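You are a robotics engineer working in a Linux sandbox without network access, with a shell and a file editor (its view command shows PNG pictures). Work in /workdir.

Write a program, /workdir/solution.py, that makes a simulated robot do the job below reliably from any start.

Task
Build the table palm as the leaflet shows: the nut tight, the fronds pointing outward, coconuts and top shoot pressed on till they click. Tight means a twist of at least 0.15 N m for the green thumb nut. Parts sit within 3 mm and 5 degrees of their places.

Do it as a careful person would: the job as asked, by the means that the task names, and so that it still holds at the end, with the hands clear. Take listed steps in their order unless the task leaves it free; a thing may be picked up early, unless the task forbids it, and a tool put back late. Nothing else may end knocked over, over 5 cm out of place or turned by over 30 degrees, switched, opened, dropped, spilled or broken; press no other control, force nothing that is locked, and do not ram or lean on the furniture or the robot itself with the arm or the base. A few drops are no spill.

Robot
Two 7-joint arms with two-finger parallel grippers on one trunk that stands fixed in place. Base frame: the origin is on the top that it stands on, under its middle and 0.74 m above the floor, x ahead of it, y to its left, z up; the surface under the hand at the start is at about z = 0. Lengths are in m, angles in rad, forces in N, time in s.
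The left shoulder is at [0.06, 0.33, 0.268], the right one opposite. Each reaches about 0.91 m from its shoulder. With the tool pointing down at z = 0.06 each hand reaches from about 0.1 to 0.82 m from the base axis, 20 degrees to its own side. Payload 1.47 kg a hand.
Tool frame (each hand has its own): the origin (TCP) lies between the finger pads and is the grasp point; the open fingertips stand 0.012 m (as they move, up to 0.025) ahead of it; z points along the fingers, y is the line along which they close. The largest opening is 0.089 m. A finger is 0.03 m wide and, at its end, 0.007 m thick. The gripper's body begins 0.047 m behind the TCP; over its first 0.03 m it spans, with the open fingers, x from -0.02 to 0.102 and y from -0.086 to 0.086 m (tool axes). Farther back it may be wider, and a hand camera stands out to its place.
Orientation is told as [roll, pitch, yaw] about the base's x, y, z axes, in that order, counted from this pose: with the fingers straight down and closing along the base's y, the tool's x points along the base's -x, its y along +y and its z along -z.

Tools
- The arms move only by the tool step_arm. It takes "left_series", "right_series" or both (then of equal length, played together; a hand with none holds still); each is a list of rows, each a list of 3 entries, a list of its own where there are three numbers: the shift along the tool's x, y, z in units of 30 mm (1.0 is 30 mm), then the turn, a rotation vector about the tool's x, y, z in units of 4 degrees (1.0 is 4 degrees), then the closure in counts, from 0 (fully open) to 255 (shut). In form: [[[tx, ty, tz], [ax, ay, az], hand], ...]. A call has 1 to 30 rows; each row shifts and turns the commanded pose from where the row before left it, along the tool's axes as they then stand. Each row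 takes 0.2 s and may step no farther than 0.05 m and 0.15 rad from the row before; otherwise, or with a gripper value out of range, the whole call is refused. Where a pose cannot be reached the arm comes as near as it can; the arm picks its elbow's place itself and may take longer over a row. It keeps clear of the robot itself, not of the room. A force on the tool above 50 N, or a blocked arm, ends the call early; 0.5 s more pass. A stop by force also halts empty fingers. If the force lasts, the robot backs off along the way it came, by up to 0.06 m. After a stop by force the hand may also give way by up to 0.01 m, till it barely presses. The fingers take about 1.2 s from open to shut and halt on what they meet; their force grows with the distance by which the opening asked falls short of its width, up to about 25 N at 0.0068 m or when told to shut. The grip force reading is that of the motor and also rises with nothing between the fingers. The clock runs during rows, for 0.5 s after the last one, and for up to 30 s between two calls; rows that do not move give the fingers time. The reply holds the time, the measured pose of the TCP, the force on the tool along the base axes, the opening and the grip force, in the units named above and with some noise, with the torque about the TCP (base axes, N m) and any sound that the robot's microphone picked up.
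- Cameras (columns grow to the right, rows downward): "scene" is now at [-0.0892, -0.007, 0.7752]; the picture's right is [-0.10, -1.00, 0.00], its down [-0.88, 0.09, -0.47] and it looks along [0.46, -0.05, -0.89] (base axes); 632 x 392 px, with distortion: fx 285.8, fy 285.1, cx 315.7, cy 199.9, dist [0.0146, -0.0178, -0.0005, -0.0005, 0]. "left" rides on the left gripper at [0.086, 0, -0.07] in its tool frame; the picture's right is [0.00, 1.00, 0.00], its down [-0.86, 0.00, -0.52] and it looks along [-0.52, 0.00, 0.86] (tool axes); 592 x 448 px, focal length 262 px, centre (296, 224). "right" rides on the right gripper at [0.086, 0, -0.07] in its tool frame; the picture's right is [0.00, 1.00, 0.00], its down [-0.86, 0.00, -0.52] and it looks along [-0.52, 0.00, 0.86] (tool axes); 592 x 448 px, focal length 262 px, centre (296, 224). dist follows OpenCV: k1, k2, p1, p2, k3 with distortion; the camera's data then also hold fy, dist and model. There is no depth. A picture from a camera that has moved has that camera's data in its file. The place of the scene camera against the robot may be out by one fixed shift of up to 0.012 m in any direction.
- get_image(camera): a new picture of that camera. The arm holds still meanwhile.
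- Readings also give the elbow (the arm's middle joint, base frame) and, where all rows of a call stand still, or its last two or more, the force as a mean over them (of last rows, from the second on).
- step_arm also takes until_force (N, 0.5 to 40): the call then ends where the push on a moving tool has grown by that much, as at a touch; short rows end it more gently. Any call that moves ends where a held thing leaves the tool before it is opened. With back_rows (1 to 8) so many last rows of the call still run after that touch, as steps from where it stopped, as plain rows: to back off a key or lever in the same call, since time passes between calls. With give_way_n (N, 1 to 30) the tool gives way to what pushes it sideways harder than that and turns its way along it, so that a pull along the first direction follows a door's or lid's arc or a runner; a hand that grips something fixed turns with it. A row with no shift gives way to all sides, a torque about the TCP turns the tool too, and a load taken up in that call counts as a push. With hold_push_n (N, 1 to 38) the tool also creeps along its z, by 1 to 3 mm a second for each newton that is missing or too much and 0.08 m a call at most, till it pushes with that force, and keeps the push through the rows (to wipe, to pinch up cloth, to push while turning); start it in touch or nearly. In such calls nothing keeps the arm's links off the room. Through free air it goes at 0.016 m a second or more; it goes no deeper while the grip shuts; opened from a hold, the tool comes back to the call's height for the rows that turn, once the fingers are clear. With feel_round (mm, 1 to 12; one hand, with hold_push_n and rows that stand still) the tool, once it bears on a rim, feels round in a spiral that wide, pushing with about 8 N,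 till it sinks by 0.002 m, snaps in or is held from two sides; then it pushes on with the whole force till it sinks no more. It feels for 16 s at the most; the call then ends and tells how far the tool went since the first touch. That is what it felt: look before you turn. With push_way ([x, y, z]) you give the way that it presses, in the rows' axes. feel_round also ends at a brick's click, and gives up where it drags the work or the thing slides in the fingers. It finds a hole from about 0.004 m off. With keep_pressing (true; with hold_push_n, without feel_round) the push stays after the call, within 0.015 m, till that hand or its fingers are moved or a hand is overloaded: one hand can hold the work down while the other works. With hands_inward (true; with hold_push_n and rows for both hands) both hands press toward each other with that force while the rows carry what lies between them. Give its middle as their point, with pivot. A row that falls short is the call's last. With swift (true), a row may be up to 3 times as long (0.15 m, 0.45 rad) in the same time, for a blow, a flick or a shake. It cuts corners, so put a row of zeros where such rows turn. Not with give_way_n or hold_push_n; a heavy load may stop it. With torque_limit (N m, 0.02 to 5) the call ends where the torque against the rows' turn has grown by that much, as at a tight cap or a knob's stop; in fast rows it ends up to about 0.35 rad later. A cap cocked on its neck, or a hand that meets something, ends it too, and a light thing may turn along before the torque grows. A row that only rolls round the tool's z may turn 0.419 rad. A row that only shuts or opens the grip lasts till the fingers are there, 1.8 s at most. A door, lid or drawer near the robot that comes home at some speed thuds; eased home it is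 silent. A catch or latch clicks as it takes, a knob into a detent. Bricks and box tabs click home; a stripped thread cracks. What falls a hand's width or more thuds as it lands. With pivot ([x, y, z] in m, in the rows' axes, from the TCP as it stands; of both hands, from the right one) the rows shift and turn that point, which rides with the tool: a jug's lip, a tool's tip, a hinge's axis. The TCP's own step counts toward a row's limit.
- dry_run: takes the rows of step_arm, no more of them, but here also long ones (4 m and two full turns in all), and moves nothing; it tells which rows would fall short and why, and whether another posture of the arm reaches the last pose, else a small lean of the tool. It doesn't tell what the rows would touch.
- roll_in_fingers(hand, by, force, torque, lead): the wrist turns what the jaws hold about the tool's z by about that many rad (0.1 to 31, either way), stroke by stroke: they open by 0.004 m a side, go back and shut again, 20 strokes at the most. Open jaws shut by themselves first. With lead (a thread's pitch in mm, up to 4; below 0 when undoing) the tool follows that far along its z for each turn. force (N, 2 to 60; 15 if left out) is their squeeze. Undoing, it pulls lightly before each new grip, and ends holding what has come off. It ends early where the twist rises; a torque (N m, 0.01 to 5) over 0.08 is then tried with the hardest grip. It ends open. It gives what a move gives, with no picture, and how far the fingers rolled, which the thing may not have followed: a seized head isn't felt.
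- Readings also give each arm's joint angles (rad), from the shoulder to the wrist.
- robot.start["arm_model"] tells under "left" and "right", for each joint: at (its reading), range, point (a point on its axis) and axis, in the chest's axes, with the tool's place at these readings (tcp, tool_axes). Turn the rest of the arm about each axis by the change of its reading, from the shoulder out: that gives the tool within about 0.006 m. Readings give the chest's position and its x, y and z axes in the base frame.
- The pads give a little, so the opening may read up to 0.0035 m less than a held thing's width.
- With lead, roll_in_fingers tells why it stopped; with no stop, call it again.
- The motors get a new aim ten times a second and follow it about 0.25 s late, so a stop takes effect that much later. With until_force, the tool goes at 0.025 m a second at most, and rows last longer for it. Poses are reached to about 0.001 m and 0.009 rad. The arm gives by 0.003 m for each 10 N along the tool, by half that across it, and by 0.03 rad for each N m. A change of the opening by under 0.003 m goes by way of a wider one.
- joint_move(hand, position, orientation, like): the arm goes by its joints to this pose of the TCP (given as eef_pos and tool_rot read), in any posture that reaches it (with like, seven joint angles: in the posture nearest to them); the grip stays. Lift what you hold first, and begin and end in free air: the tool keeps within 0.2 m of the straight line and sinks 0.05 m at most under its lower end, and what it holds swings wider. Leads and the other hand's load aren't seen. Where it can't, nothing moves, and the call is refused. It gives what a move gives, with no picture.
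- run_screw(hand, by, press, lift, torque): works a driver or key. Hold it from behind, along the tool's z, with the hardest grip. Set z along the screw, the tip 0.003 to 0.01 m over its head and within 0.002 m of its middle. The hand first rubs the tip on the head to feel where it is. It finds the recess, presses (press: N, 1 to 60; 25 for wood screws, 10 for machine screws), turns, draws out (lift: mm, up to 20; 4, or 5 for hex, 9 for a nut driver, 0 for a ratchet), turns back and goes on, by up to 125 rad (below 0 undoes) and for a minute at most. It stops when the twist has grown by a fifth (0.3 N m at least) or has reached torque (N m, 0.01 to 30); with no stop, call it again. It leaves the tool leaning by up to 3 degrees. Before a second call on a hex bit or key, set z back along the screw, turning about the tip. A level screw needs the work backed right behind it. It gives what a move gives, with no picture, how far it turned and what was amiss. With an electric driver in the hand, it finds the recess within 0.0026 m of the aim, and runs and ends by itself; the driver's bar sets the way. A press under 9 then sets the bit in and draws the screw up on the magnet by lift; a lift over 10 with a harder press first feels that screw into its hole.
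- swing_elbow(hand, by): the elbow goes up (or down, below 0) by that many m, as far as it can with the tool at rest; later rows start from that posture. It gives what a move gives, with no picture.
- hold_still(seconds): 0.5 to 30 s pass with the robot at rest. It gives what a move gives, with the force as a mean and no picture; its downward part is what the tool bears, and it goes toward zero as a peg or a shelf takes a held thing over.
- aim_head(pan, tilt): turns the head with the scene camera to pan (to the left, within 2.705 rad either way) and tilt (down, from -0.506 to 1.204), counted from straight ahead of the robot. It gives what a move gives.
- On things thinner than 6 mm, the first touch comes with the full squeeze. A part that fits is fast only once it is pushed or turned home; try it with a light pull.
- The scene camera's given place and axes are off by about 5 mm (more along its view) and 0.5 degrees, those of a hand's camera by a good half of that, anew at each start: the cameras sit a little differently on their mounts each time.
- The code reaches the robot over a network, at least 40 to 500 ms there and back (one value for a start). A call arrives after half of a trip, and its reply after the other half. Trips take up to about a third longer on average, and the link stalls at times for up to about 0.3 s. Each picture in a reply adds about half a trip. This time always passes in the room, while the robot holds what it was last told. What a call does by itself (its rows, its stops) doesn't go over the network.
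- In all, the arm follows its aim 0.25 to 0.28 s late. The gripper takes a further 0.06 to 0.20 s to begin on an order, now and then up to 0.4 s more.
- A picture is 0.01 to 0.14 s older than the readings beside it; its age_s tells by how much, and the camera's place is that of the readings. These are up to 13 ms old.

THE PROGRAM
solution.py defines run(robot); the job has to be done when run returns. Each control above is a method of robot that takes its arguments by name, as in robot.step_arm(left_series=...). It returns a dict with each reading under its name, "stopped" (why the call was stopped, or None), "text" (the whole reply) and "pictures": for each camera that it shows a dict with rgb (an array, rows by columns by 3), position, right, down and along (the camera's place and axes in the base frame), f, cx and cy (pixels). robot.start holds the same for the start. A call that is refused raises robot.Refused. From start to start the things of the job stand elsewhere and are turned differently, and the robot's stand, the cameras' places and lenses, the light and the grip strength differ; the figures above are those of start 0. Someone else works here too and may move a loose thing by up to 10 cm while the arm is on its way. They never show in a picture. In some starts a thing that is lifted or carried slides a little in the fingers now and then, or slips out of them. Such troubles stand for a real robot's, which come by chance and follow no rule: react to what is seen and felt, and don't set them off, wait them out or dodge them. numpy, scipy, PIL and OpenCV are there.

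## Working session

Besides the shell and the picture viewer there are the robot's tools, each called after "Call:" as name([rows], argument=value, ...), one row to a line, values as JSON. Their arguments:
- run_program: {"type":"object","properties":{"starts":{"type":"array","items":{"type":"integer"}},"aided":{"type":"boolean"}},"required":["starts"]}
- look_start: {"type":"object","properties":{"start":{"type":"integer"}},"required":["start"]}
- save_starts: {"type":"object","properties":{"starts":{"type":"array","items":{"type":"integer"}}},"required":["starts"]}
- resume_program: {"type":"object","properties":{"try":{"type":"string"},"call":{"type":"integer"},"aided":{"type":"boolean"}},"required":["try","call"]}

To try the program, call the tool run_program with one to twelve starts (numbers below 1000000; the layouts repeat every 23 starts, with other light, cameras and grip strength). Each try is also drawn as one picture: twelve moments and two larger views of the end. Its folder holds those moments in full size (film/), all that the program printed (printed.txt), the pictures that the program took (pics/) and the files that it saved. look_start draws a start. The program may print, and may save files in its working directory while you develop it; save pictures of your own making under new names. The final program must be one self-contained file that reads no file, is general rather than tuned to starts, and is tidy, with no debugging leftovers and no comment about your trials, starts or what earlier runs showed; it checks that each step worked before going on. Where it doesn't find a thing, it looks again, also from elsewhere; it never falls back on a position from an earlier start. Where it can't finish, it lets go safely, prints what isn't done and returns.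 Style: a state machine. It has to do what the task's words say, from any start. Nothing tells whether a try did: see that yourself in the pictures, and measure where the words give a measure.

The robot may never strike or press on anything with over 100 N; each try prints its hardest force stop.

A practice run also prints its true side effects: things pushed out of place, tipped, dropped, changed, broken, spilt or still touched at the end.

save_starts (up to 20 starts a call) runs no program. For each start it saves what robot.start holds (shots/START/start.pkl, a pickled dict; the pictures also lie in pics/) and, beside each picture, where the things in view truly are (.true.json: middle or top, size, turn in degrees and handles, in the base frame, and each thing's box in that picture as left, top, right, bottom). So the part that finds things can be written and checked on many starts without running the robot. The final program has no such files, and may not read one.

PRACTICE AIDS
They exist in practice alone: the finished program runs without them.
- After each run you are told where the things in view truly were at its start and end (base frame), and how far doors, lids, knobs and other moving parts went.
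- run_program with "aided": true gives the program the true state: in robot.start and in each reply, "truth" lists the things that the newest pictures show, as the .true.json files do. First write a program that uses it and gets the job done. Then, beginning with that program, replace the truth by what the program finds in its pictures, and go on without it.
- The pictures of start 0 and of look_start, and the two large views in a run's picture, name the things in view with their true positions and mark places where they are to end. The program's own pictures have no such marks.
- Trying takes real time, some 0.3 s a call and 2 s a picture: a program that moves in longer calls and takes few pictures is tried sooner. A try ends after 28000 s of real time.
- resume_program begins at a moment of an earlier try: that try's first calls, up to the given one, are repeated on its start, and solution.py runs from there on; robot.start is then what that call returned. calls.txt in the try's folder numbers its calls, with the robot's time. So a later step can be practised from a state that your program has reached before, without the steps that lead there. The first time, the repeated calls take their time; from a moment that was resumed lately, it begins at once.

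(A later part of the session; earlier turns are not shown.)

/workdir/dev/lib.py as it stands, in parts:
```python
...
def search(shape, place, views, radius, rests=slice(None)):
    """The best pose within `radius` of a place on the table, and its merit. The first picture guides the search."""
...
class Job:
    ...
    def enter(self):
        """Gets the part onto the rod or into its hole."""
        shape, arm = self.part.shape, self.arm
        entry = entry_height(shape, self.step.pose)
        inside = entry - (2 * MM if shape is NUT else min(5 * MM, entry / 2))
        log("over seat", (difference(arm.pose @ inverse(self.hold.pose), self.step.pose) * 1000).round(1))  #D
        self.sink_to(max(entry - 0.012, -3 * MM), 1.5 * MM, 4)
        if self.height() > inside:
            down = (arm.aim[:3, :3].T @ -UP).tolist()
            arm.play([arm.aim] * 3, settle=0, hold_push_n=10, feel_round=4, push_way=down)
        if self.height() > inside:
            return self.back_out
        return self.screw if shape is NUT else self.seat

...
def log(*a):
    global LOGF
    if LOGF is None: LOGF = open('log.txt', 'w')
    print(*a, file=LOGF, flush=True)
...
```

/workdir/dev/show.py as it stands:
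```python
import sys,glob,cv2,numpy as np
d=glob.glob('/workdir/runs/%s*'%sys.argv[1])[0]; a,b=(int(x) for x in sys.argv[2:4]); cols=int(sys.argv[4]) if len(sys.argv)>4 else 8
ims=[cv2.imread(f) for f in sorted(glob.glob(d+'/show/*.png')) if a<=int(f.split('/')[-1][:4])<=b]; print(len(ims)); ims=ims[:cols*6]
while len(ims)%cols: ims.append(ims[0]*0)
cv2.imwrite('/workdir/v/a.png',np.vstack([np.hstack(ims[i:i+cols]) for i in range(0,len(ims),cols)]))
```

View /workdir/runs/020_start46/film.png

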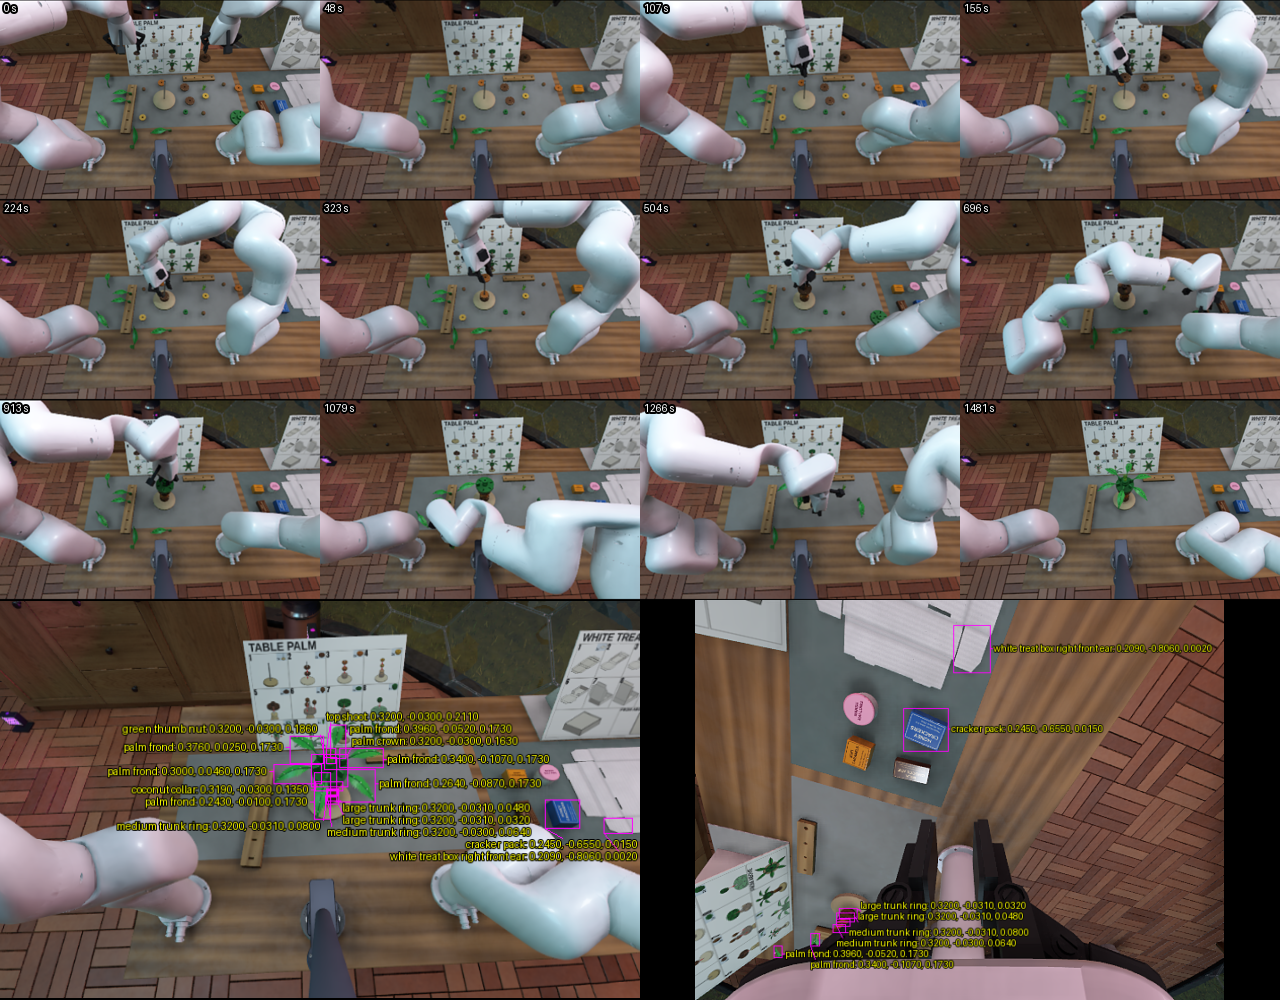

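```bash
cd /workdir/dev; cat > lg.sh <<'EOF'
#!/bin/bash
# lg.sh run_start from to : compact log lines
sed -n "$2,$3p" /workdir/runs/$1*/log.txt | sed -E -e 's/ step_arm//' -e 's/ cpu [0-9]+ [0-9:]+//' -e 's/stopped in row ([0-9]+) \((left|right) hand\):/STOP\1/' -e 's/the force on the tool changed by as much.?/force/' -e "s/'until_force'/uf/" -e 's/, / /g' -e 's/  +/ /g' | cut -c1-${4:-190}
EOF
chmod +x lg.sh; ./lg.sh 020_start46 675 830
```

```text
 #561 994.9 l n1 [0.3136 -0.0048 0.2057] F[0.1 -0.2 -1.1] M[0.03 0.02 -0.03] g0.0138/0 
 #562 996.2 l n3 [0.3132 -0.0041 0.2182] F[0.6 -0.2 -0.8] M[0.03 -0.02 0.02] g0.0138/0 
 #563 997.9 l n5 [0.3129 -0.0038 0.2468] F[0.8 0.9 -1.2] M[0.01 0.0 0.01] g0.0138/0 
== check frond call 563
sighting frond 0.27 [ 0.6 0.2 -1. -0.9 -0.2 -0.7]
== choose frond call 564
== locate frond call 564
 #566 1007.9 l n29 [0.1967 0.7069 0.401] F[-0.6 -0.2 0.4] M[0.0 -0.03 0.0] g0.0138/0 
 #568 1014.9 r n30 [0.6339 -0.2294 0.3135] F[0.1 0.6 0.2] M[0.01 0.01 0.01] g0.0354/0 
 #569 1020.5 r n24 [0.4515 0.2377 0.0632] F[0.3 -0.3 1.1] M[0.01 -0.04 0.0] g0.0354/0 
 #573 1027.8 r n30 [0.3308 0.0707 0.244] F[0.1 -0.7 -1.0] M[0.04 0.02 -0.05] g0.0354/0 
 #574 1031.1 r n12 [0.4813 0.2952 0.0897] F[-0.5 0.0 0.3] M[0.04 -0.01 0.03] g0.0354/0 
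locate 0.67 survey 0.71
== plan frond call 575
== take frond call 575
step take:r 1.3 a-32/10 > mount:r 0.7 a-32/10 open 20 at [422. 290. 1.] tool [-172. -20. -0.] out [-0. 0.0003 0.04 ]
 #576 1033.3 r n1 [0.4812 0.2949 0.0895] F[1.0 0.3 0.5] M[-0.03 0.0 0.01] g0.0201/0 
 #578 1035.1 r n4 [0.429 0.2909 0.0969] F[0.6 0.5 0.1] M[0.0 -0.01 0.02] g0.0201/0 
hover 0.81
 refit [ 0. 0. -0.1 0. -0.1 -0.1]
 #580 1038.2 {uf: 5} r n10 [0.4289 0.2912 0.0604] F[0.1 0.0 -0.1] M[-0.01 0.0 0.01] g0.0201/0 
 #581 1039.7 {uf: 5} r n4 [0.431 0.2905 0.0561] F[-0.4 0.0 0.1] M[0.0 0.01 0.02] g0.0201/0 
 #582 1041.2 r n1 [0.431 0.2905 0.0561] F[0.2 -0.1 1.1] M[-0.01 0.02 0.01] g0.0061/24 
 #583 1042.1 r n1 [0.431 0.2905 0.0561] F[0.0 1.1 -0.3] M[0.01 0.01 0.02] g0.0061/24 
gap 6.1 of 5.8 [ 0.9 -0.1 0.5 -1.8 -1.1 1.2]
in hand 0.76/0.75/0.00 [-0.1 0.1 -0.4 -0.3 -0. 0.2]
 #585 1044.1 r n5 [0.4306 0.2911 0.0958] F[-0.4 0.4 0.0] M[-0.01 0.05 0.0] g0.0061/24 
== proceed frond call 585
step mount:r 0.3 a-32/10 open 20 at [298. -52. 152.] tool [ 44. -32. 0.] out None
== bring frond call 585
 #587 1050.7 r n28 [0.2989 -0.0511 0.2316] F[-0.2 0.1 -1.0] M[-0.02 0.0 0.01] g0.0061/24 
in hand 0.83/0.48/0.76 [-4.9 -0.1 -4.8 0.1 11.3 0. ]
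target 0.49 [-0.3 1.4 -0. 0. 0. -0.1]
 #589 1052.8 {uf: 5} r n4 [0.2989 -0.0503 0.2226] F[-0.4 0.3 0.1] M[-0.02 -0.03 -0.03] g0.0061/24 
 #590 1054.2 {uf: 5} r n4 [0.3008 -0.0502 0.2182] F[0.0 0.1 -0.5] M[-0.01 -0.03 0.03] g0.0061/24 STOP4 the force on the tool changed by as muc 
== back_out frond call 590
 #591 1056.0 r n5 [0.2996 -0.0504 0.2326] F[0.0 -0.6 -0.5] M[-0.04 0.02 0.0] g0.0061/24 
!! TROUBLE Setback('the part did not go in')
== recover frond call 591
 #592 1057.1 r n2 [0.2996 -0.0504 0.2325] F[0.6 0.0 0.2] M[0.01 0.0 -0.05] g0.0061/24 
== proceed frond call 592
step put down:r 4.0 a-32/10 > take:l 3.0 b0/0 > mount:l 0.9 b0/0 open 20 at [ 313. -328. 1.] tool [ 0. -32. 0.] out None
== put_down frond call 592
 #594 1062.2 r n19 [0.3068 -0.3311 0.0746] F[0.1 0.4 -0.3] M[0.01 -0.02 -0.01] g0.0061/24 
in hand 0.96/1.01/0.76 [ 1.7 -0.1 -0.6 0.1 -2.3 0.2]
 #596 1064.4 {uf: 3} r n6 [0.3057 -0.3275 0.057] F[0.2 0.0 -0.4] M[0.01 0.01 0.0] g0.0061/24 
 #597 1065.6 {uf: 3} r n3 [0.306 -0.3283 0.0552] F[0.0 -0.5 1.2] M[-0.01 0.03 0.03] g0.0061/24 STOP2 the force on the tool changed by as muc 
 #598 1066.7 r n1 [0.306 -0.3283 0.0551] F[-0.5 0.5 0.0] M[0.03 -0.02 -0.02] g0.0140/0 
 #599 1068.0 r n3 [0.3048 -0.3281 0.0666] F[-1.2 0.9 0.3] M[0.0 0.01 0.0] g0.0140/0 
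 #600 1069.7 r n5 [0.3054 -0.3282 0.0941] F[-0.7 -0.4 -0.2] M[0.03 0.01 0.02] g0.0140/0 
== choose frond call 600
== locate frond call 600
 #604 1079.0 r n24 [0.0964 0.1002 0.0918] F[0.9 -0.4 -0.1] M[0.0 -0.02 -0.01] g0.0140/0 
 #607 1084.4 r n21 [0.108 0.1402 0.0972] F[-0.1 0.0 0.2] M[0.04 0.0 0.01] g0.0140/0 
locate 0.59 survey 0.57
== plan frond call 608
== take frond call 608
step take:r 5.5 c165/9 > hand over:l 3.4 a32/-10 > mount:l 0.8 a32/-10 open 20 at [ 63. 143. 40.] tool [-179. -19. -22.] out [-0.0164 0.0185 0.0434]
 #609 1087.2 r n1 [0.1079 0.1402 0.0971] F[0.1 -0.5 0.0] M[0.02 0.0 0.0] g0.0200/0 
!! TROUBLE Setback('no way there')
== recover frond call 610
== choose frond call 610
== locate frond call 610
 #612 1092.0 r n3 [0.1081 0.1415 0.0971] F[0.3 -0.9 -0.2] M[-0.01 -0.02 0.02] g0.0200/0 
 #619 1098.3 r n21 [0.099 0.0999 0.0892] F[0.0 -0.3 0.5] M[0.0 0.0 0.0] g0.0200/0 
locate 0.56 survey 0.57
== plan frond call 620
== take frond call 620
step take:r 7.5 c150/0 > hand over:l 5.2 a32/-10 > mount:l 0.8 a32/-10 open 20 at [ 64. 143. 40.] tool [ -8. -23. 23.] out [0.0009 0.0151 0.037 ]
 #621 1100.7 r n1 [0.0989 0.1 0.0892] F[-0.5 0.6 0.1] M[0.02 -0.03 -0.02] g0.0200/0 
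!! TROUBLE Setback('no way there')
== recover frond call 623
== choose frond call 623
== locate frond call 623
 #625 1107.6 r n11 [0.3346 0.1785 0.0936] F[0.3 0.3 -0.5] M[-0.01 0.0 -0.03] g0.0200/0 
 #628 1113.0 r n21 [0.3581 0.2116 0.1022] F[-0.5 0.2 0.3] M[-0.01 0.01 -0.03] g0.0200/0 
locate 0.52 survey 0.50
== plan frond call 629
== take frond call 629
step take:r 2.9 b0/0 > mount:r 0.8 b0/0 open 23 at [354. 156. 5.] tool [85. -2. 0.] out [-0.0003 0. 0.04 ]
 #630 1115.4 r n1 [0.358 0.2118 0.1021] F[-0.4 0.2 -0.5] M[-0.02 -0.01 0.01] g0.0231/0 
 #632 1121.7 r n27 [0.3562 0.1571 0.0873] F[0.9 -0.2 -0.5] M[-0.01 0.0 -0.01] g0.0231/0 
hover 0.54
 refit [ 0. -0.1 -0. -0. -0.1 0.1]
 #634 1124.8 {uf: 5} r n10 [0.3549 0.1572 0.0525] F[-0.2 -0.4 -0.1] M[-0.02 0.0 0.01] g0.0231/0 
 #635 1126.4 {uf: 5} r n4 [0.3547 0.1575 0.0455] F[0.6 -0.1 -0.6] M[0.01 -0.02 0.0] g0.0231/0 
 #636 1127.7 r n1 [0.3548 0.1575 0.0455] F[-0.2 -0.4 -0.7] M[0.0 0.01 -0.03] g0.0088/25 
 #637 1128.6 r n1 [0.3548 0.1574 0.0455] F[0.5 0.4 -0.1] M[0.01 0.02 0.0] g0.0088/25 
gap 8.8 of 9.2 [ 0.1 0.1 -0.9 -0.2 -0.7 4.1]
in hand 0.33/0.35/0.00 [-0.1 -0. 0.1 0.3 -0.5 -0.4]
 #639 1130.6 r n5 [0.3549 0.1575 0.0878] F[0.3 0.5 -0.3] M[-0.04 0.0 0.0] g0.0088/25 
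== proceed frond call 639
step mount:r 0.7 b0/0 open 23 at [342. -9. 152.] tool [44. 0. -0.] out None
== bring frond call 639
 #641 1134.4 r n14 [0.3409 -0.0104 0.2142] F[0.0 -0.3 0.3] M[0.01 -0.03 0.0] g0.0088/25 
in hand 0.39/0.36/0.33 [-0. 0.1 0.2 -0. 0.5 0. ]
target 0.70 [-0.1 1.5 0. 0. -0. -0. ]
 #643 1136.0 {uf: 5} r n3 [0.3415 -0.01 0.21] F[0.2 -0.1 0.1] M[0.01 0.0 0.0] g0.0088/25 
 #644 1137.4 {uf: 5} r n3 [0.3424 -0.01 0.2072] F[0.1 -0.3 0.3] M[-0.01 -0.02 0.02] g0.0088/25 
== enter frond call 644
over seat [-0.1 -0.1 15.6 -1.4 4.3 -3.5]
 #645 1140.5 {uf: 4} r n12 [0.3423 -0.0099 0.1919] F[-0.1 0.1 0.8] M[-0.03 0.02 0.0] g0.0088/25 
 sunk [-0.2 -0. 0.3 -1.4 4.3 -3.5]
== seat frond call 645
 #646 1142.0 {uf: 4} r n5 [0.3435 -0.0085 0.1907] F[-0.5 0.5 1.2] M[0.03 -0.02 -0.01] g0.0088/25 STOP4 the force on the tool changed by as muc 
 sunk [ 1. 1.4 -0.9 -1.4 4.3 -3.5]
 #647 1143.5 r n1 [0.3425 -0.0097 0.1906] F[0.4 -0.4 -1.1] M[0.03 -0.03 -0.04] g0.0162/0 
 #648 1144.8 r n3 [0.3419 -0.0094 0.2039] F[0.7 0.9 1.2] M[-0.01 -0.02 0.0] g0.0162/0 
 #649 1146.5 r n5 [0.3423 -0.0111 0.2316] F[0.6 0.5 0.3] M[-0.01 -0.02 0.0] g0.0162/0 
== check frond call 649
sighting frond 0.30 [ 0. 0.9 -2.8 -0.1 0.8 -0.2]
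== choose frond call 650
== locate frond call 650
 #652 1152.8 r n13 [0.3032 0.1969 0.1036] F[0.4 -0.4 -0.3] M[0.0 0.0 -0.01] g0.0162/0 
 #655 1157.1 r n15 [0.2993 0.2119 0.1021] F[-0.7 -1.1 0.5] M[0.01 0.0 -0.02] g0.0162/0 
locate 0.58 survey 0.51
== plan frond call 656
== take frond call 656
step take:r 2.9 b0/0 > mount:r 0.9 b0/0 open 23 at [304. 161. 5.] tool [85. -2. -0.] out [ 0. -0. 0.04]
 #657 1159.3 r n1 [0.2994 0.2119 0.1019] F[-0.6 0.1 -0.5] M[-0.02 0.02 -0.01] g0.0233/0 
 #659 1164.4 r n21 [0.3048 0.1617 0.0871] F[-0.7 0.0 -0.1] M[0.0 0.01 -0.02] g0.0233/0 
hover 0.60
 refit [-0.2 -0.1 -0.1 0. 0.1 -0. ]
 #661 1167.5 {uf: 5} r n10 [0.3042 0.1618 0.0493] F[0.6 -0.3 -0.2] M[0.0 -0.01 -0.02] g0.0233/0 
 #662 1168.8 {uf: 5} r n3 [0.3048 0.1617 0.0458] F[-0.5 0.0 0.0] M[0.03 0.0 0.03] g0.0233/0 
 #663 1170.3 r n1 [0.3052 0.1619 0.0467] F[0.0 1.0 1.3] M[0.03 -0.03 0.0] g0.0087/25 
 #664 1171.2 r n1 [0.3052 0.1618 0.0467] F[-0.4 1.5 0.8] M[0.07 0.01 0.01] g0.0087/26 
gap 8.7 of 9.2 [ 0.5 0.5 0.7 6.4 -0.7 2.9]
in hand 0.35/0.34/0.00 [-0.2 0. 0.1 -0. -0.9 -0.1]
 #666 1173.2 r n5 [0.3047 0.1617 0.0866] F[0.0 -0.1 -0.7] M[-0.01 -0.01 -0.01] g0.0087/25 
== proceed frond call 666
step mount:r 0.6 b0/0 open 23 at [349. -39. 152.] tool [-16. 0. -0.] out None
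== bring frond call 666
 #668 1178.6 r n22 [0.3519 -0.0388 0.218] F[-0.3 0.6 -0.4] M[-0.01 0.02 0.03] g0.0087/25 
in hand 0.34/0.35/0.35 [ 0.5 -0. 0.7 0.2 1. -0.1]
target 0.62 [ 0.3 1. -0. -0. -0. -0.1]
 #670 1180.2 {uf: 5} r n3 [0.351 -0.0388 0.2153] F[-0.2 0.5 0.2] M[0.0 0.05 0.02] g0.0087/25 
 #671 1181.7 {uf: 5} r n4 [0.3508 -0.041 0.2071] F[0.8 -0.5 -0.5] M[-0.01 0.0 -0.03] g0.0087/25 
== enter frond call 671
over seat [ 0.3 -1. 13.4 1.8 2.6 -1.4]
 #672 1184.5 {uf: 4} r n10 [0.3497 -0.0403 0.1955] F[0.8 2.3 0.5] M[0.07 -0.05 -0.01] g0.0087/25 
 sunk [-0.7 -0.5 1.8 -1.9 0.5 -1.4]
== seat frond call 672
 #673 1186.2 {uf: 4} r n7 [0.3501 -0.0403 0.1926] F[0.2 1.5 0.3] M[0.0 0.0 -0.02] g0.0087/24 STOP5 the force on the tool changed by as muc 
 sunk [-0.4 -0.6 -1.1 -4.8 1.4 -1.4]
 #674 1187.8 r n1 [0.3501 -0.0403 0.1925] F[0.1 0.5 0.2] M[0.05 0.0 -0.01] g0.0159/0 
 #675 1189.2 r n3 [0.3498 -0.0411 0.2055] F[0.2 -0.4 -0.7] M[-0.03 -0.01 0.01] g0.0159/0 
 #676 1190.9 r n5 [0.3496 -0.0419 0.233] F[-0.4 0.7 0.3] M[0.0 0.03 -0.01] g0.0159/0 
== check frond call 676
sighting frond 0.29 [-0.3 0.1 -2.7 0.8 0.6 -0.6]
== choose frond call 677
== locate frond call 677
 #679 1199.7 r n28 [0.1976 -0.7069 0.4005] F[0.0 0.6 0.2] M[0.01 0.02 0.0] g0.0159/0 
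 #681 1205.2 l n23 [0.2066 0.3 0.0919] F[0.3 0.0 -1.2] M[-0.01 0.02 -0.02] g0.0138/0 
 #684 1209.5 l n15 [0.2109 0.2792 0.1183] F[0.6 -0.1 0.4] M[0.01 0.0 0.01] g0.0138/0 
locate 0.64 survey 0.72
```

```bash
cd /workdir/dev; cat > sm.py <<'EOF'
import sys,glob,re
# sm.py run shape-regex : one line for each take
for d in sorted(glob.glob('/workdir/runs/%s*'%sys.argv[1])):
    print('##',d[14:]); cur=''; out=''; call=0
    def flush():
        global out
        if out and re.search(sys.argv[2],cur): print(out)
        out=''
    for n,l in enumerate(open(d+'/log.txt'),1):
        l=re.sub(r' +',' ',l.strip()).replace('[ ','[')
        if l.startswith('== '):
            w=l.split(' call ')[0].split(' ',2); call=l.split(' call ')[1].split()[0]
            if w[1]=='take': flush(); cur=w[2]; out='L%d c%s %s'%(n,call,cur[:3])
            if w[1] in('seek','survey','press','lower','inspect'): out+=' <%s>'%w[1]
        elif l.startswith('step'): out+=' |'+l.split(' >')[0].split(' open')[0][4:]
        elif l.startswith('gap'): out+=' g'+l.split()[1]
        elif l.startswith('in hand'):
            v=[float(x) for x in l.split('[')[1][:-1].split()]; out+=' h%s(%g %g %g°)'%(l.split()[2][:9].replace('0.','.'),v[0],v[2],v[4])
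        elif l.startswith('sunk'): out+=' s%s'%l.split('[')[1].split()[2]
        elif l.startswith('sighting'): out+=' V'+l.split('[')[0].split()[-1]+'['+l.split('[')[1]
        elif l.startswith('meet'): out+=' '+l
        elif l.startswith('!!'): out+=' !!'+l[19:45]
        elif 'feel_round' in l: out+=' FR'
        if 'heard' in l: out+=' ♪'+l.split('heard: ')[1].split("'")[0]
        if 'left the tool' in l: out+=' SLIP'
    flush()
EOF
python3 sm.py 020 frond | cut -c1-420
```

```text
## 020_start46
L646 c542 fro | take:l 1.3 a-32/10 g6.2 h.65/.67(-0.5 -0.6 1.1°) | mount:l 1.1 a-32/10 h.28/.26(-0.1 0.2 -0.1°) s12. FR s0.9 V0.27[0.6 0.2 -1. -0.9 -0.2 -0.7]
L689 c575 fro | take:r 1.3 a-32/10 g6.1 h.76/.75(-0.1 -0.4 -0°) | mount:r 0.3 a-32/10 h.83/.48(-4.9 -4.8 11.3°) !!'the part did not go in') | put down:r 4.0 a-32/10 h.96/1.01(1.7 -0.6 -2.3°)
L731 c608 fro | take:r 5.5 c165/9 !!'no way there')
L742 c620 fro | take:r 7.5 c150/0 !!'no way there')
L753 c629 fro | take:r 2.9 b0/0 g8.8 h.33/.35(-0.1 0.1 -0.5°) | mount:r 0.7 b0/0 h.39/.36(-0 0.2 0.5°) s0.3 s-0.9 V0.30[0. 0.9 -2.8 -0.1 0.8 -0.2]
L792 c656 fro | take:r 2.9 b0/0 g8.7 h.35/.34(-0.2 0.1 -0.9°) | mount:r 0.6 b0/0 h.34/.35(0.5 0.7 1°) s1.8 s-1.1 V0.29[-0.3 0.1 -2.7 0.8 0.6 -0.6]
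L832 c685 fro | take:l 2.3 a-32/10 g6.1 h.90/.85(-0.1 0.1 1.6°) | mount:l 0.7 a-32/10 h.60/.36(-1.5 2.2 0.5°) s13.5 FR s1.1 V0.53[-0.2 -0.5 -1.7 -0.7 -1.9 0.2]
L872 c713 fro | take:l 3.1 b0/0 g8.8 h.29/.28(0.2 0.4 -0.4°) | mount:l 1.0 b0/0 h.34/.32(-0.4 0.4 -0.7°) s0.2 s-0.1 V0.26[0.2 -0.2 -2.3 -0.1 0.1 -0.2]
L915 c751 fro | take:r 8.4 c-150/0 !!'no way there')
L926 c761 fro | take:r 9.0 c-180/0 g6.0 h.36/.31(1 0.6 -0.3°) | hand over:l 4.2 a-32/10 h.30/.27(-0.3 0.2 1°) meet 0.22 [-0.2 -0.7 0.4 1. -0.8 -0.4] g6.1 h.61/.61(0.5 -1.1 -0.3°) | mount:l 0.7 a-32/10 h.45/.43(-0.1 0.8 -0.4°) s10.5 FR s0.3 V0.47[-0. -0.3 -3. 0.8 -1.7 -1.5]
## 020_start50
L638 c517 fro | take:l 2.8 b0/0 g8.2 h.37/.33(-0 -0.1 -0.7°) | mount:l 0.8 b0/0 h.27/.34(-0 -0 -0.1°) s0.3 s0. V0.23[0.6 -0.4 -2.9 0.5 1.4 0.3]
L677 c544 fro | take:l 1.4 a32/-10 g5.9 h.50/.54(-0.1 -1.4 -0.6°) | mount:l 0.3 a32/-10 h.53/.53(0.2 0.3 0.3°) s-0.7 s-0.7 V0.58[0.5 0.2 -3. 0.1 1. 0.1]
L717 c572 fro | take:l 1.5 a-32/10 g5.9 h.51/.54(-0.3 -0.4 1.4°) | mount:l 1.1 a-32/10 h.51/.23(-3.9 0.1 10.2°) s15.7 FR !!'the part did not go in') | put down:l 3.1 a-32/10 h.95/.78(-0.3 0.6 -0.4°) <seek>
L784 c653 fro | take:r 6.0 c165/0 g6.0 h.30/.34(0.2 -0.2 -0.8°) | hand over:l 4.7 a-32/10 h.25/.26(0 0.1 1.4°) meet 0.47 [1.1 -0.9 1.6 0.5 -0.2 0.4] g6.0 h.68/.69(-1.7 -0.4 2.9°) | mount:l 1.4 a-32/10 ♪thud, thud SLIP !!'stopped on the way') <seek>
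L849 c732 fro | take:r 5.5 c-180/0 g5.8 h.32/.00(5 -6 -0°) | hand over:l 4.2 a32/-10 h.40/.39(2.7 6.3 -1.3°) meet 0.18 [-0.3 -0.2 -2.7 0.2 -0.8 0.3] g6.2 !!'no way there') | mount:l 2.8 a32/-10 h.42/.12(4 -6.3 -11.4°) s17.1 FR !!'the part did not go in') | put down:l 2.1 a32/-10 h.36/.38(-0.6 -1.7 -2.1°)
L920 c789 fro | take:l 2.9 b0/0 g8.9 h.69/.64(-0.4 -1.2 1.5°) | mount:l 0.8 b0/0 h.30/.31(-0.1 0.4 0.1°) s11.7 FR s-0.7 V0.44[-1. -0.2 -1.1 -1.3 -1.7 -0.1]
L961 c825 fro | take:r 3.0 a-32/10 g6.0 h.80/.85(-0.3 -1.6 1.4°) | mount:r 1.5 a-32/10 h.62/.58(-2.9 -0 11.2°) s14.3 FR s5.9 s5.6 !!'the part did not go in') | put down:r 5.4 a-32/10 h.95/.88(0.6 -1.1 -0.6°)
L1016 c864 fro | take:l 1.5 a-32/10 g6.5 h.33/.40(-0.1 -0.4 0.9°) | mount:l 0.4 a-32/10 h.34/.23(1.1 -1 1.1°) s-0.5 s-0.5 V0.25[-0.3 0.6 -0.3 -0.5 -1.4 0.9]
L1058 c895 fro | take:r 4.3 b10/0 g10.7 h.83/.84(0.5 -0.4 1.3°) | mount:r 1.0 b10/0 h.71/.68(0 -0.9 -0.4°) s8.3 FR s-4.1 ♪thud V0.13[-0.1 -0.8 -0. -0.2 1.1 0.4] V0.11[-0.5 -1. 0.8 -0.1 0.1 -1.5] <seek>
L1120 c969 fro | take:r 5.5 c-180/0 g5.9 h.28/.32(-0.1 -0 -0.8°) | hand over:l 4.2 a-32/10 h.33/.27(1.7 -0 -0.9°) meet 0.48 [0.6 -1.4 2.6 -2.7 -1.9 0.1] g6.1 h.56/.59(0.1 -0.5 0.3°) | mount:l 0.7 a-32/10 h.47/.46(-0.8 0.9 1.5°) s11.6 FR s-0.4 V0.49[0.6 -0.7 -2.9 -3. 0.5 -0.7]
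L1184 c1043 fro | take:l 5.1 b10/0 g10.0 h.45/.35(-0.7 0.4 1.1°) | mount:l 1.5 b10/0 h.81/.77(0 -1 2.2°) s0.9 s0.8 V0.44[-1.1 0.5 -1.4 1.6 -0.5 -0.5]
L1295 c1154 fro | take:l 4.0 b0/0 g9.1 h.23/.30(0.6 0.6 0.8°) ♪thud | mount:l 0.7 b0/0 SLIP !!'stopped on the way') V0.04[-0.1 0.3 -0.7 -0.2 -0.2 -0.4] V0.07[0.5 0.5 -0.5 -0.2 0.4 -0.4] <seek>
L1339 c1204 fro | take:l 7.7 d0/0 g9.4 h.53/.53(0.9 2.4 -2.7°) | hand over:r 6.1 c15/0 h.47/.28(-1.5 2.2 2.4°) meet 0.30 [0. -0.4 -0.3 -2.4 0.5 0.1] g7.8 h.28/.20(0.2 0.7 0.5°) | put down:r 4.1 c15/0 h.47/.33(0.1 0.6 1°) <seek>
L1414 c1292 fro | take:r 8.0 c165/0 g6.0 h.29/.36(0 -0 -0.9°) | hand over:l 6.7 a-32/10 h.25/.23(0.2 0.5 0.3°) meet 0.21 [-1.1 -1. 1. -0.4 0.3 -0.1] g6.0 h.18/.19(-0.8 -0.2 -0.6°) | put down:l 4.0 a-32/10 h.17/.19(0.3 0.4 0.7°)
L1467 c1340 fro | take:l 3.0 b0/0 g9.0 h.28/.23(0.3 0.1 0°) | mount:l 0.9 b0/0 h.28/.25(0.4 -0.1 -0.3°) s6.4 s-0.5 V0.27[-0.6 0.3 -2.7 -1.1 -0. -0.3] <inspect> V0.37[-0.7 -1.4 -3.9 2.5 0.3 -0.2] V0.42[0.3 -1.6 -1.8 1.7 -1.3 0.4] V0.56[1.5 0.4 -5. -1.4 3.5 -0.1] V0.56[1.5 0.5 -2. -0.3 2.8 0. ] V0.36[1.4 -1.7 -2.4 -0.6 0.6 -0.5] V0.35[-2. 0.6 -4.1 -2.5 -2.9 -0.3] V0.44[-1.7 0.3 -2.7 -2.1 -3.3 -0.3] V0.49[-1.8 -0.1 -4.4
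L1540 c1423 fro | take:l 3.4 b0/0 g8.4 h.31/.35(-0.5 1.2 0°) | mount:l 1.5 b0/0 h.35/.31(-0.6 0.4 0.5°) s1.9 s1.3 s0.8 V0.35[-0.2 0.3 -1.4 -0.3 -0.8 -0.6]
L1581 c1451 fro | take:l 3.1 b0/0 g9.5 h.29/.30(-0.3 -0.2 0.2°) | mount:l 0.9 b0/0 h.26/.28(0.9 1.2 1.9°) s11.4 FR s-2.5 V0.20[0.9 0.1 -2.3 -0.4 -0.3 0.5] <inspect> V0.36[-1.5 -1.3 -3.2 1.8 -0.5 -0.7] V0.43[-0.4 -0.9 -1.4 1.1 -1.7 -0. ] V0.54[2.4 -0.6 -5. -1.5 3.2 -1. ] V0.57[1.9 0.1 -2.3 0.2 3.3 0.1] V0.36[1. -2.3 -2.6 -0.3 0.9 -1.1] V0.55[0.1 -0.7 -2.3 3.5 2.2 -0.9] V0.44[-0.5 1.9 -4.1 -3.1 -3. -0.8] V0.52[-0.8 1.5
## 020_start60
L854 c837 fro | take:l 1.1 a-32/10 g6.0 h.56/.61(-0.2 -0.7 1.8°) | mount:l 0.9 a-32/10 h.51/.40(-4 5.8 -0.9°) s14.7 FR !!'the part did not go in') | put down:l 4.1 a-32/10 h.61/.61(0.6 -0.8 1.8°)
L907 c877 fro | take:l 1.1 a-32/10 g6.0 h.86/.80(-0.1 -1 1.3°) | mount:l 0.8 a-32/10 h.56/.52(-1.4 1.3 1.2°) s3.1 s1.9 s2. V0.51[-0.5 0.6 -1.4 -0.2 -1.4 -0.4]
L948 c905 fro | take:l 1.2 a-32/10 g6.0 h.94/.88(-0.7 -0.6 2°) | mount:l 0.7 a-32/10 h.40/.32(-0.5 -0.1 0.3°) s1.5 s1.5 s1.4 V0.27[0.7 0.1 0.9 0.3 -0.2 0.5]
L989 c933 fro | take:l 1.3 a-32/10 g6.0 h.51/.54(0.4 -1.5 0.8°) SLIP !!'the part did not come up' <seek>
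L1034 c995 fro | take:r 1.3 a-32/10 !!'no way there')
L1045 c1004 fro | take:r 3.0 a32/-10 g6.0 h.59/.59(0.2 0.2 -0.2°) | mount:r 1.3 a32/-10 h.57/.52(0 0.2 -0.4°) s0.6 s-0.2 V0.54[-0.4 0.5 -2.6 -1.2 -1.3 0.2]
L1084 c1039 fro | take:r 3.7 b0/0 g9.8 h.70/.75(0.2 -0.5 0.9°) | mount:r 1.0 b0/0 h.45/.48(0.1 -0.9 0°) s10.5 FR s-2. V0.50[0.2 -0.6 -3.6 2.2 -1.4 0.5] V0.48[-0.5 -1.2 -3.3 1. -3.2 -0.3]
L1130 c1079 fro | take:l 2.4 a32/-10 g6.0 h.51/.54(-0.3 0.2 0.6°) | mount:l 1.2 a32/-10 h.54/.53(-0 -0.1 -0.3°) s1.4 s1.4 s1.4 V0.51[-0.5 -0.4 -1.8 0.7 -0.4 -0.2] <survey>
L1197 c1167 fro | take:l 7.1 c165/0 !!'the grip failed')
L1214 c1180 fro | take:l 8.0 c-180/0 g6.0 h.30/.00(4.2 6.8 -6.4°) | hand over:r 4.6 a-32/10 h.34/.26(-0.9 0.3 1.6°) meet 0.52 [1.6 1.5 0.1 -0.9 1.1 0.1] g0.0 !!'the grip failed') | hand over:r 6.2 a32/-10 h.42/.38(-1.3 0.4 1.7°) meet 0.23 [-0.9 -0.1 -1.5 -0.7 -1.2 -1. ] g0.0 !!'the grip failed') | put down:l 1.0 c-180/0 h.36/.31(-0.4 0.2 0.9°)
L1291 c1252 fro | take:l 11.2 c-180/0 g5.8 h.22/.00(3.9 0.4 13.4°) | hand over:r 8.5 a-32/10 h.40/.16(-5.6 0.7 14°) meet 0.13 [-0.7 0. -1.5 -1.8 -1.1 -0. ] g6.1 !!'no way there') | mount:r 4.7 a-32/10 !!'no way there') | put down:r 1.0 a-32/10 h.53/.50(0.2 -0.8 -1.3°) !!'something is in the way') | put down:r 1.0 a-32/10 h.53/.60(0.1 -0.5 -2.7°) !!'something is in the way') | put down:r 1.0 a-32/10 h.47/.55(0.3 -0.3 
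L1438 c1472 fro | take:l 5.6 c-180/0 g5.7 h.00/.00(-0 0 0°) | hand over:r 4.3 a-32/10 h.00/.00(-0 0 0°) meet 0.54 [-0.7 1. -0.5 -0.5 -0. -0.1] g6.1 !!'no way there') | mount:r 2.5 a-32/10 !!'no way there') | put down:r 1.0 a-32/10 h.80/.82(0.9 -1.4 0°)
L1499 c1527 fro | take:l 2.9 b0/0 !!'no way there')
L1510 c1537 fro | take:l 4.4 a32/-10 !!'no way there') !!'no way there') !!'no way there') !!'no way there')
## 020_start78
L658 c547 fro | take:l 0.9 a32/-10 g5.8 h.54/.53(-0.1 -0.3 -0.9°) | mount:l 0.4 a32/-10 h.55/.55(-0.1 0.1 -0.3°) s12.6 FR s0.3 V0.19[-0.4 -0.8 -0.9 -0.1 0.1 1.1]
L701 c579 fro | take:r 1.2 a-32/10 g6.1 h.67/.70(-0 -0.3 1.5°) | mount:r 0.6 a-32/10 h.48/.45(0.2 -0.7 -0.1°) s11.2 FR !!'the part did not go in') | mount:r 2.9 a-32/10 h.47/.44(-3.3 5.2 11.5°) s11.7 FR !!'the part did not go in') | put down:r 1.0 a-32/10 h.79/.75(0.4 -1.5 0.9°)
L768 c623 fro | take:r 0.9 a-32/10 g5.6 h.65/.68(-0.6 -0.7 1.4°) | mount:r 0.6 a-32/10 h.50/.48(-0.6 0.4 0.6°) s12.1 FR !!'the part did not go in') | mount:r 3.0 a-32/10 h.42/.35(-0.2 0.8 0.8°) s11.7 FR !!'the part did not go in') | put down:r 1.3 a-32/10 h.73/.72(0.3 -1.1 0.7°)
L834 c670 fro | take:r 2.0 a-32/10 !!'the grip failed')
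L851 c685 fro | take:r 2.0 a-32/10 g6.2 h.69/.72(-0.4 -1.1 0.5°) | mount:r 1.3 a-32/10 h.57/.45(-0.2 -1 1.2°) s11.3 FR !!'the part did not go in') | mount:r 2.7 a-32/10 h.61/.46(-4.5 -4.8 11.6°) s16.7 FR !!'the part did not go in') | put down:r 1.0 a-32/10 h.87/.86(1.8 -0.3 -3.1°)
L920 c734 fro | take:l 2.9 b0/0 g8.7 h.30/.34(-0.5 0.4 -0.8°) | mount:l 0.7 b0/0 h.23/.27(-0.1 0.6 0.2°) s12.1 FR s-2.6 ♪thud V0.02[-0.2 0.8 0.1 0.1 -0.3 -1.2] V0.06[0. -1.5 0.9 -0.7 1. -0.6] <seek>
L977 c799 fro | take:l 6.7 c150/-9 g6.1 h.36/.30(0.4 1 -0.6°) | hand over:r 5.0 a-32/10 h.20/.23(-0.7 -0 -0.7°) meet 0.35 [-0.8 -1. 0.1 0.1 0.5 -0.4] g6.0 h.85/.80(-0.9 -0.4 2.2°) | mount:r 0.7 a-32/10 h.59/.42(-3.9 -0.6 -11.2°) !!'the part did not go in') | mount:r 2.3 a-32/10 h.54/.56(-2.9 5.4 10.9°) !!'the part did not go in') | put down:r 1.9 a-32/10 h.83/.64(3.3 -4.4 11.1°)
L1060 c869 fro | take:l 2.9 b0/0 g8.4 h.34/.30(0.4 0.4 -0.2°) | mount:l 1.3 b0/0 !!'stopped on the way') | mount:l 2.9 b0/0 h.35/.32(-0 0.2 0.1°) !!'the part did not go in') | put down:l 1.0 b0/0 h.34/.32(-0.1 0.5 -0.2°)
L1109 c904 fro | take:l 1.8 a-32/10 g6.2 h.68/.69(0.7 -0.3 0.3°) | mount:l 0.8 a-32/10 h.59/.61(-0.6 -0.9 1.6°) s13. FR !!'the part did not go in') | mount:l 2.4 a-32/10 h.39/.33(-1.3 -0.5 1.9°) s14.2 FR !!'the part did not go in') | put down:l 1.0 a-32/10 h.64/.64(0.6 -0.5 0.4°)
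L1178 c951 fro | take:r 2.7 b0/0 g8.9 h.30/.30(-0.7 -0.5 -1°) | mount:r 0.5 b0/0 h.35/.33(0.3 0.7 0.4°) s10.8 FR s-3.4 ♪thud V0.08[0.2 -0.2 -1. -0.1 -0.1 3.5] V0.04[0.7 -0.4 0.6 0.8 -1.7 1.3] <seek>
L1232 c1002 fro | take:l 3.0 b0/0 g9.3 h.53/.44(0.3 -1.2 1.4°) | mount:l 0.4 b0/0 h.79/.78(-0.1 -0.2 0.3°) s12.3 FR s-3.9 ♪thud V0.08[-0.2 0.7 0.9 -0.2 0.4 0.7] V0.10[-0.2 -0.2 0.9 -0.8 1.1 0.1]
```

```bash
cd /workdir/dev; python3 show.py 020_start78 540 700 8; ./lg.sh 020_start78 640 760 | grep -v "^ #.*\] g0.0[0-9]*/[0-9]* $" | head -90
```

```text
28
== check nut call 527
sighting nut 0.31 [-0.5 -0.6 -1. 0. -1. -0.1]
sighting crown 0.68 [ 0.5 -0.6 -1.4 -0.2 0. 2.9]
== choose nut call 538
== locate frond call 538
locate 0.67 survey 0.72
== plan frond call 547
== take frond call 547
step take:l 0.9 a32/-10 > mount:l 0.4 a32/-10 open 20 at [ 269. -136. 2.] tool [-17. 20. -0.] out [-0. -0. 0.04]
hover 0.72
 refit [-0.1 -0. -0. -0.2 0. -0.1]
gap 5.8 of 5.8 [-0. 0.2 0.1 -3.8 -3.9 2.8]
in hand 0.54/0.53/0.00 [-0.1 -0.2 -0.3 0.2 -0.9 0.2]
== proceed frond call 557
step mount:l 0.4 a32/-10 open 20 at [330. -60. 152.] tool [-73. 32. 0.] out None
== bring frond call 557
in hand 0.55/0.55/0.54 [-0.1 -0.1 0.1 0.1 -0.3 0.1]
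target 0.70 [ 0. 0.5 0. -0. 0. 0.2]
== enter frond call 562
over seat [ 0.2 -0.2 15.5 -2.8 -2.7 -3. ]
 #563 1042.3 {uf: 4} l n12 [0.3283 -0.0573 0.2182] F[-0.1 -1.0 0.4] M[-0.02 0.03 0.0] g0.0058/27 STOP4 force
 sunk [ 0.3 -0.2 12.6 -2.8 -2.7 -0. ]
 #564 1060.0 {'hold_push_n': 10 'feel_round': 4} l n3 [0.3316 -0.0678 0.206] F[-4.3 6.9 9.4] M[0.31 0.21 0.0] g0.0058/28 ['the left tool went since the first touch: [0.0034 -0.0106 -0.0004]'
== seat frond call 564
 #565 1061.7 {uf: 4} l n5 [0.3304 -0.0668 0.206] F[-3.6 5.7 3.3] M[0.2 0.14 -0.02] g0.0058/27 STOP5 force
 sunk [ 2. -9.4 0.3 4.5 4. -24.7]
== check frond call 568
sighting frond 0.19 [-0.4 -0.8 -0.9 -0.1 0.1 1.1]
== choose frond call 569
== locate frond call 569
locate 0.70 survey 0.64
== plan frond call 579
== take frond call 579
step take:r 1.2 a-32/10 > mount:r 0.8 a-32/10 open 20 at [378. 122. 0.] tool [ 24. -20. -0.] out [ 0. -0. 0.04]
hover 0.90
 refit [ 0.1 0.1 0.1 -0. -0.4 0.3]
gap 6.1 of 5.8 [-0.6 -0.1 -0.1 -2.3 5.9 1.4]
in hand 0.67/0.70/0.00 [-0. -0.2 -0.3 0.9 1.5 0.5]
== proceed frond call 589
step mount:r 0.6 a-32/10 open 20 at [350. -37. 152.] tool [167. -32. 0.] out None
== bring frond call 589
in hand 0.48/0.45/0.67 [ 0.2 0.1 -0.7 0.1 -0.1 -0.4]
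target 0.05 [-0.3 -0.2 -0. 0. 0. 1.1]
== enter frond call 594
over seat [ 0.2 0.7 15.4 3.6 0.7 -1.6]
 #595 1119.1 {uf: 4} r n12 [0.3474 -0.0362 0.2181] F[-0.1 0.4 0.2] M[0.02 0.02 0.01] g0.0061/27 STOP5 the force on the tool changed by as muc 
 sunk [ 0.1 0.3 11.2 3.6 0.7 -1.6]
 #596 1136.4 {'hold_push_n': 10 'feel_round': 4} r n3 [0.348 -0.0371 0.2182] F[2.0 0.7 7.7] M[-0.02 -0.09 -0.04] g0.0061/28 ['the right tool went since the first touch: [0.0002 -0.0015 0.0]'
== back_out frond call 596
!! TROUBLE Setback('the part did not go in')
== recover frond call 597
== proceed frond call 598
step mount:r 2.9 a-32/10 open 20 at [311. -1. 152.] tool [-73. -32. 0.] out None
== bring frond call 598
in hand 0.47/0.44/0.67 [-3.3 0.1 5.2 0.3 11.5 -0.2]
target 0.04 [-0.3 -0.9 -0. 0. 0. 0.7]
== enter frond call 604
over seat [ 0.2 -0.4 15.7 -3.9 0.6 3. ]
 #605 1153.5 {uf: 4} r n12 [0.3124 -0.0035 0.218] F[-0.3 -0.4 0.9] M[-0.02 0.04 0.04] g0.0061/27 STOP6 the force on the tool changed by as muc 
 sunk [ 0.7 0.3 11.7 -4.1 1.4 3.5]
 #606 1170.8 {'hold_push_n': 10 'feel_round': 4} r n3 [0.3138 -0.0048 0.2182] F[0.4 -0.4 8.1] M[0.05 -0.04 0.01] g0.0061/27 ['the right tool went since the first touch: [0.0007 -0.0015 -0.00
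== back_out frond call 606
!! TROUBLE Setback('the part did not go in')
== recover frond call 607
== proceed frond call 608
step put down:r 1.0 a-32/10 open 20 at [ 373. -308. 1.] tool [ 0. -20. -0.] out None
== put_down frond call 608
in hand 0.79/0.75/0.67 [ 0.4 -0.2 -1.5 0. 0.9 0.2]
 #614 1184.4 {uf: 2} r n6 [0.3645 -0.3075 0.0563] F[-0.4 -0.3 0.1] M[-0.02 0.05 -0.01] g0.0061/27 STOP3 the force on the tool changed by as muc 
```

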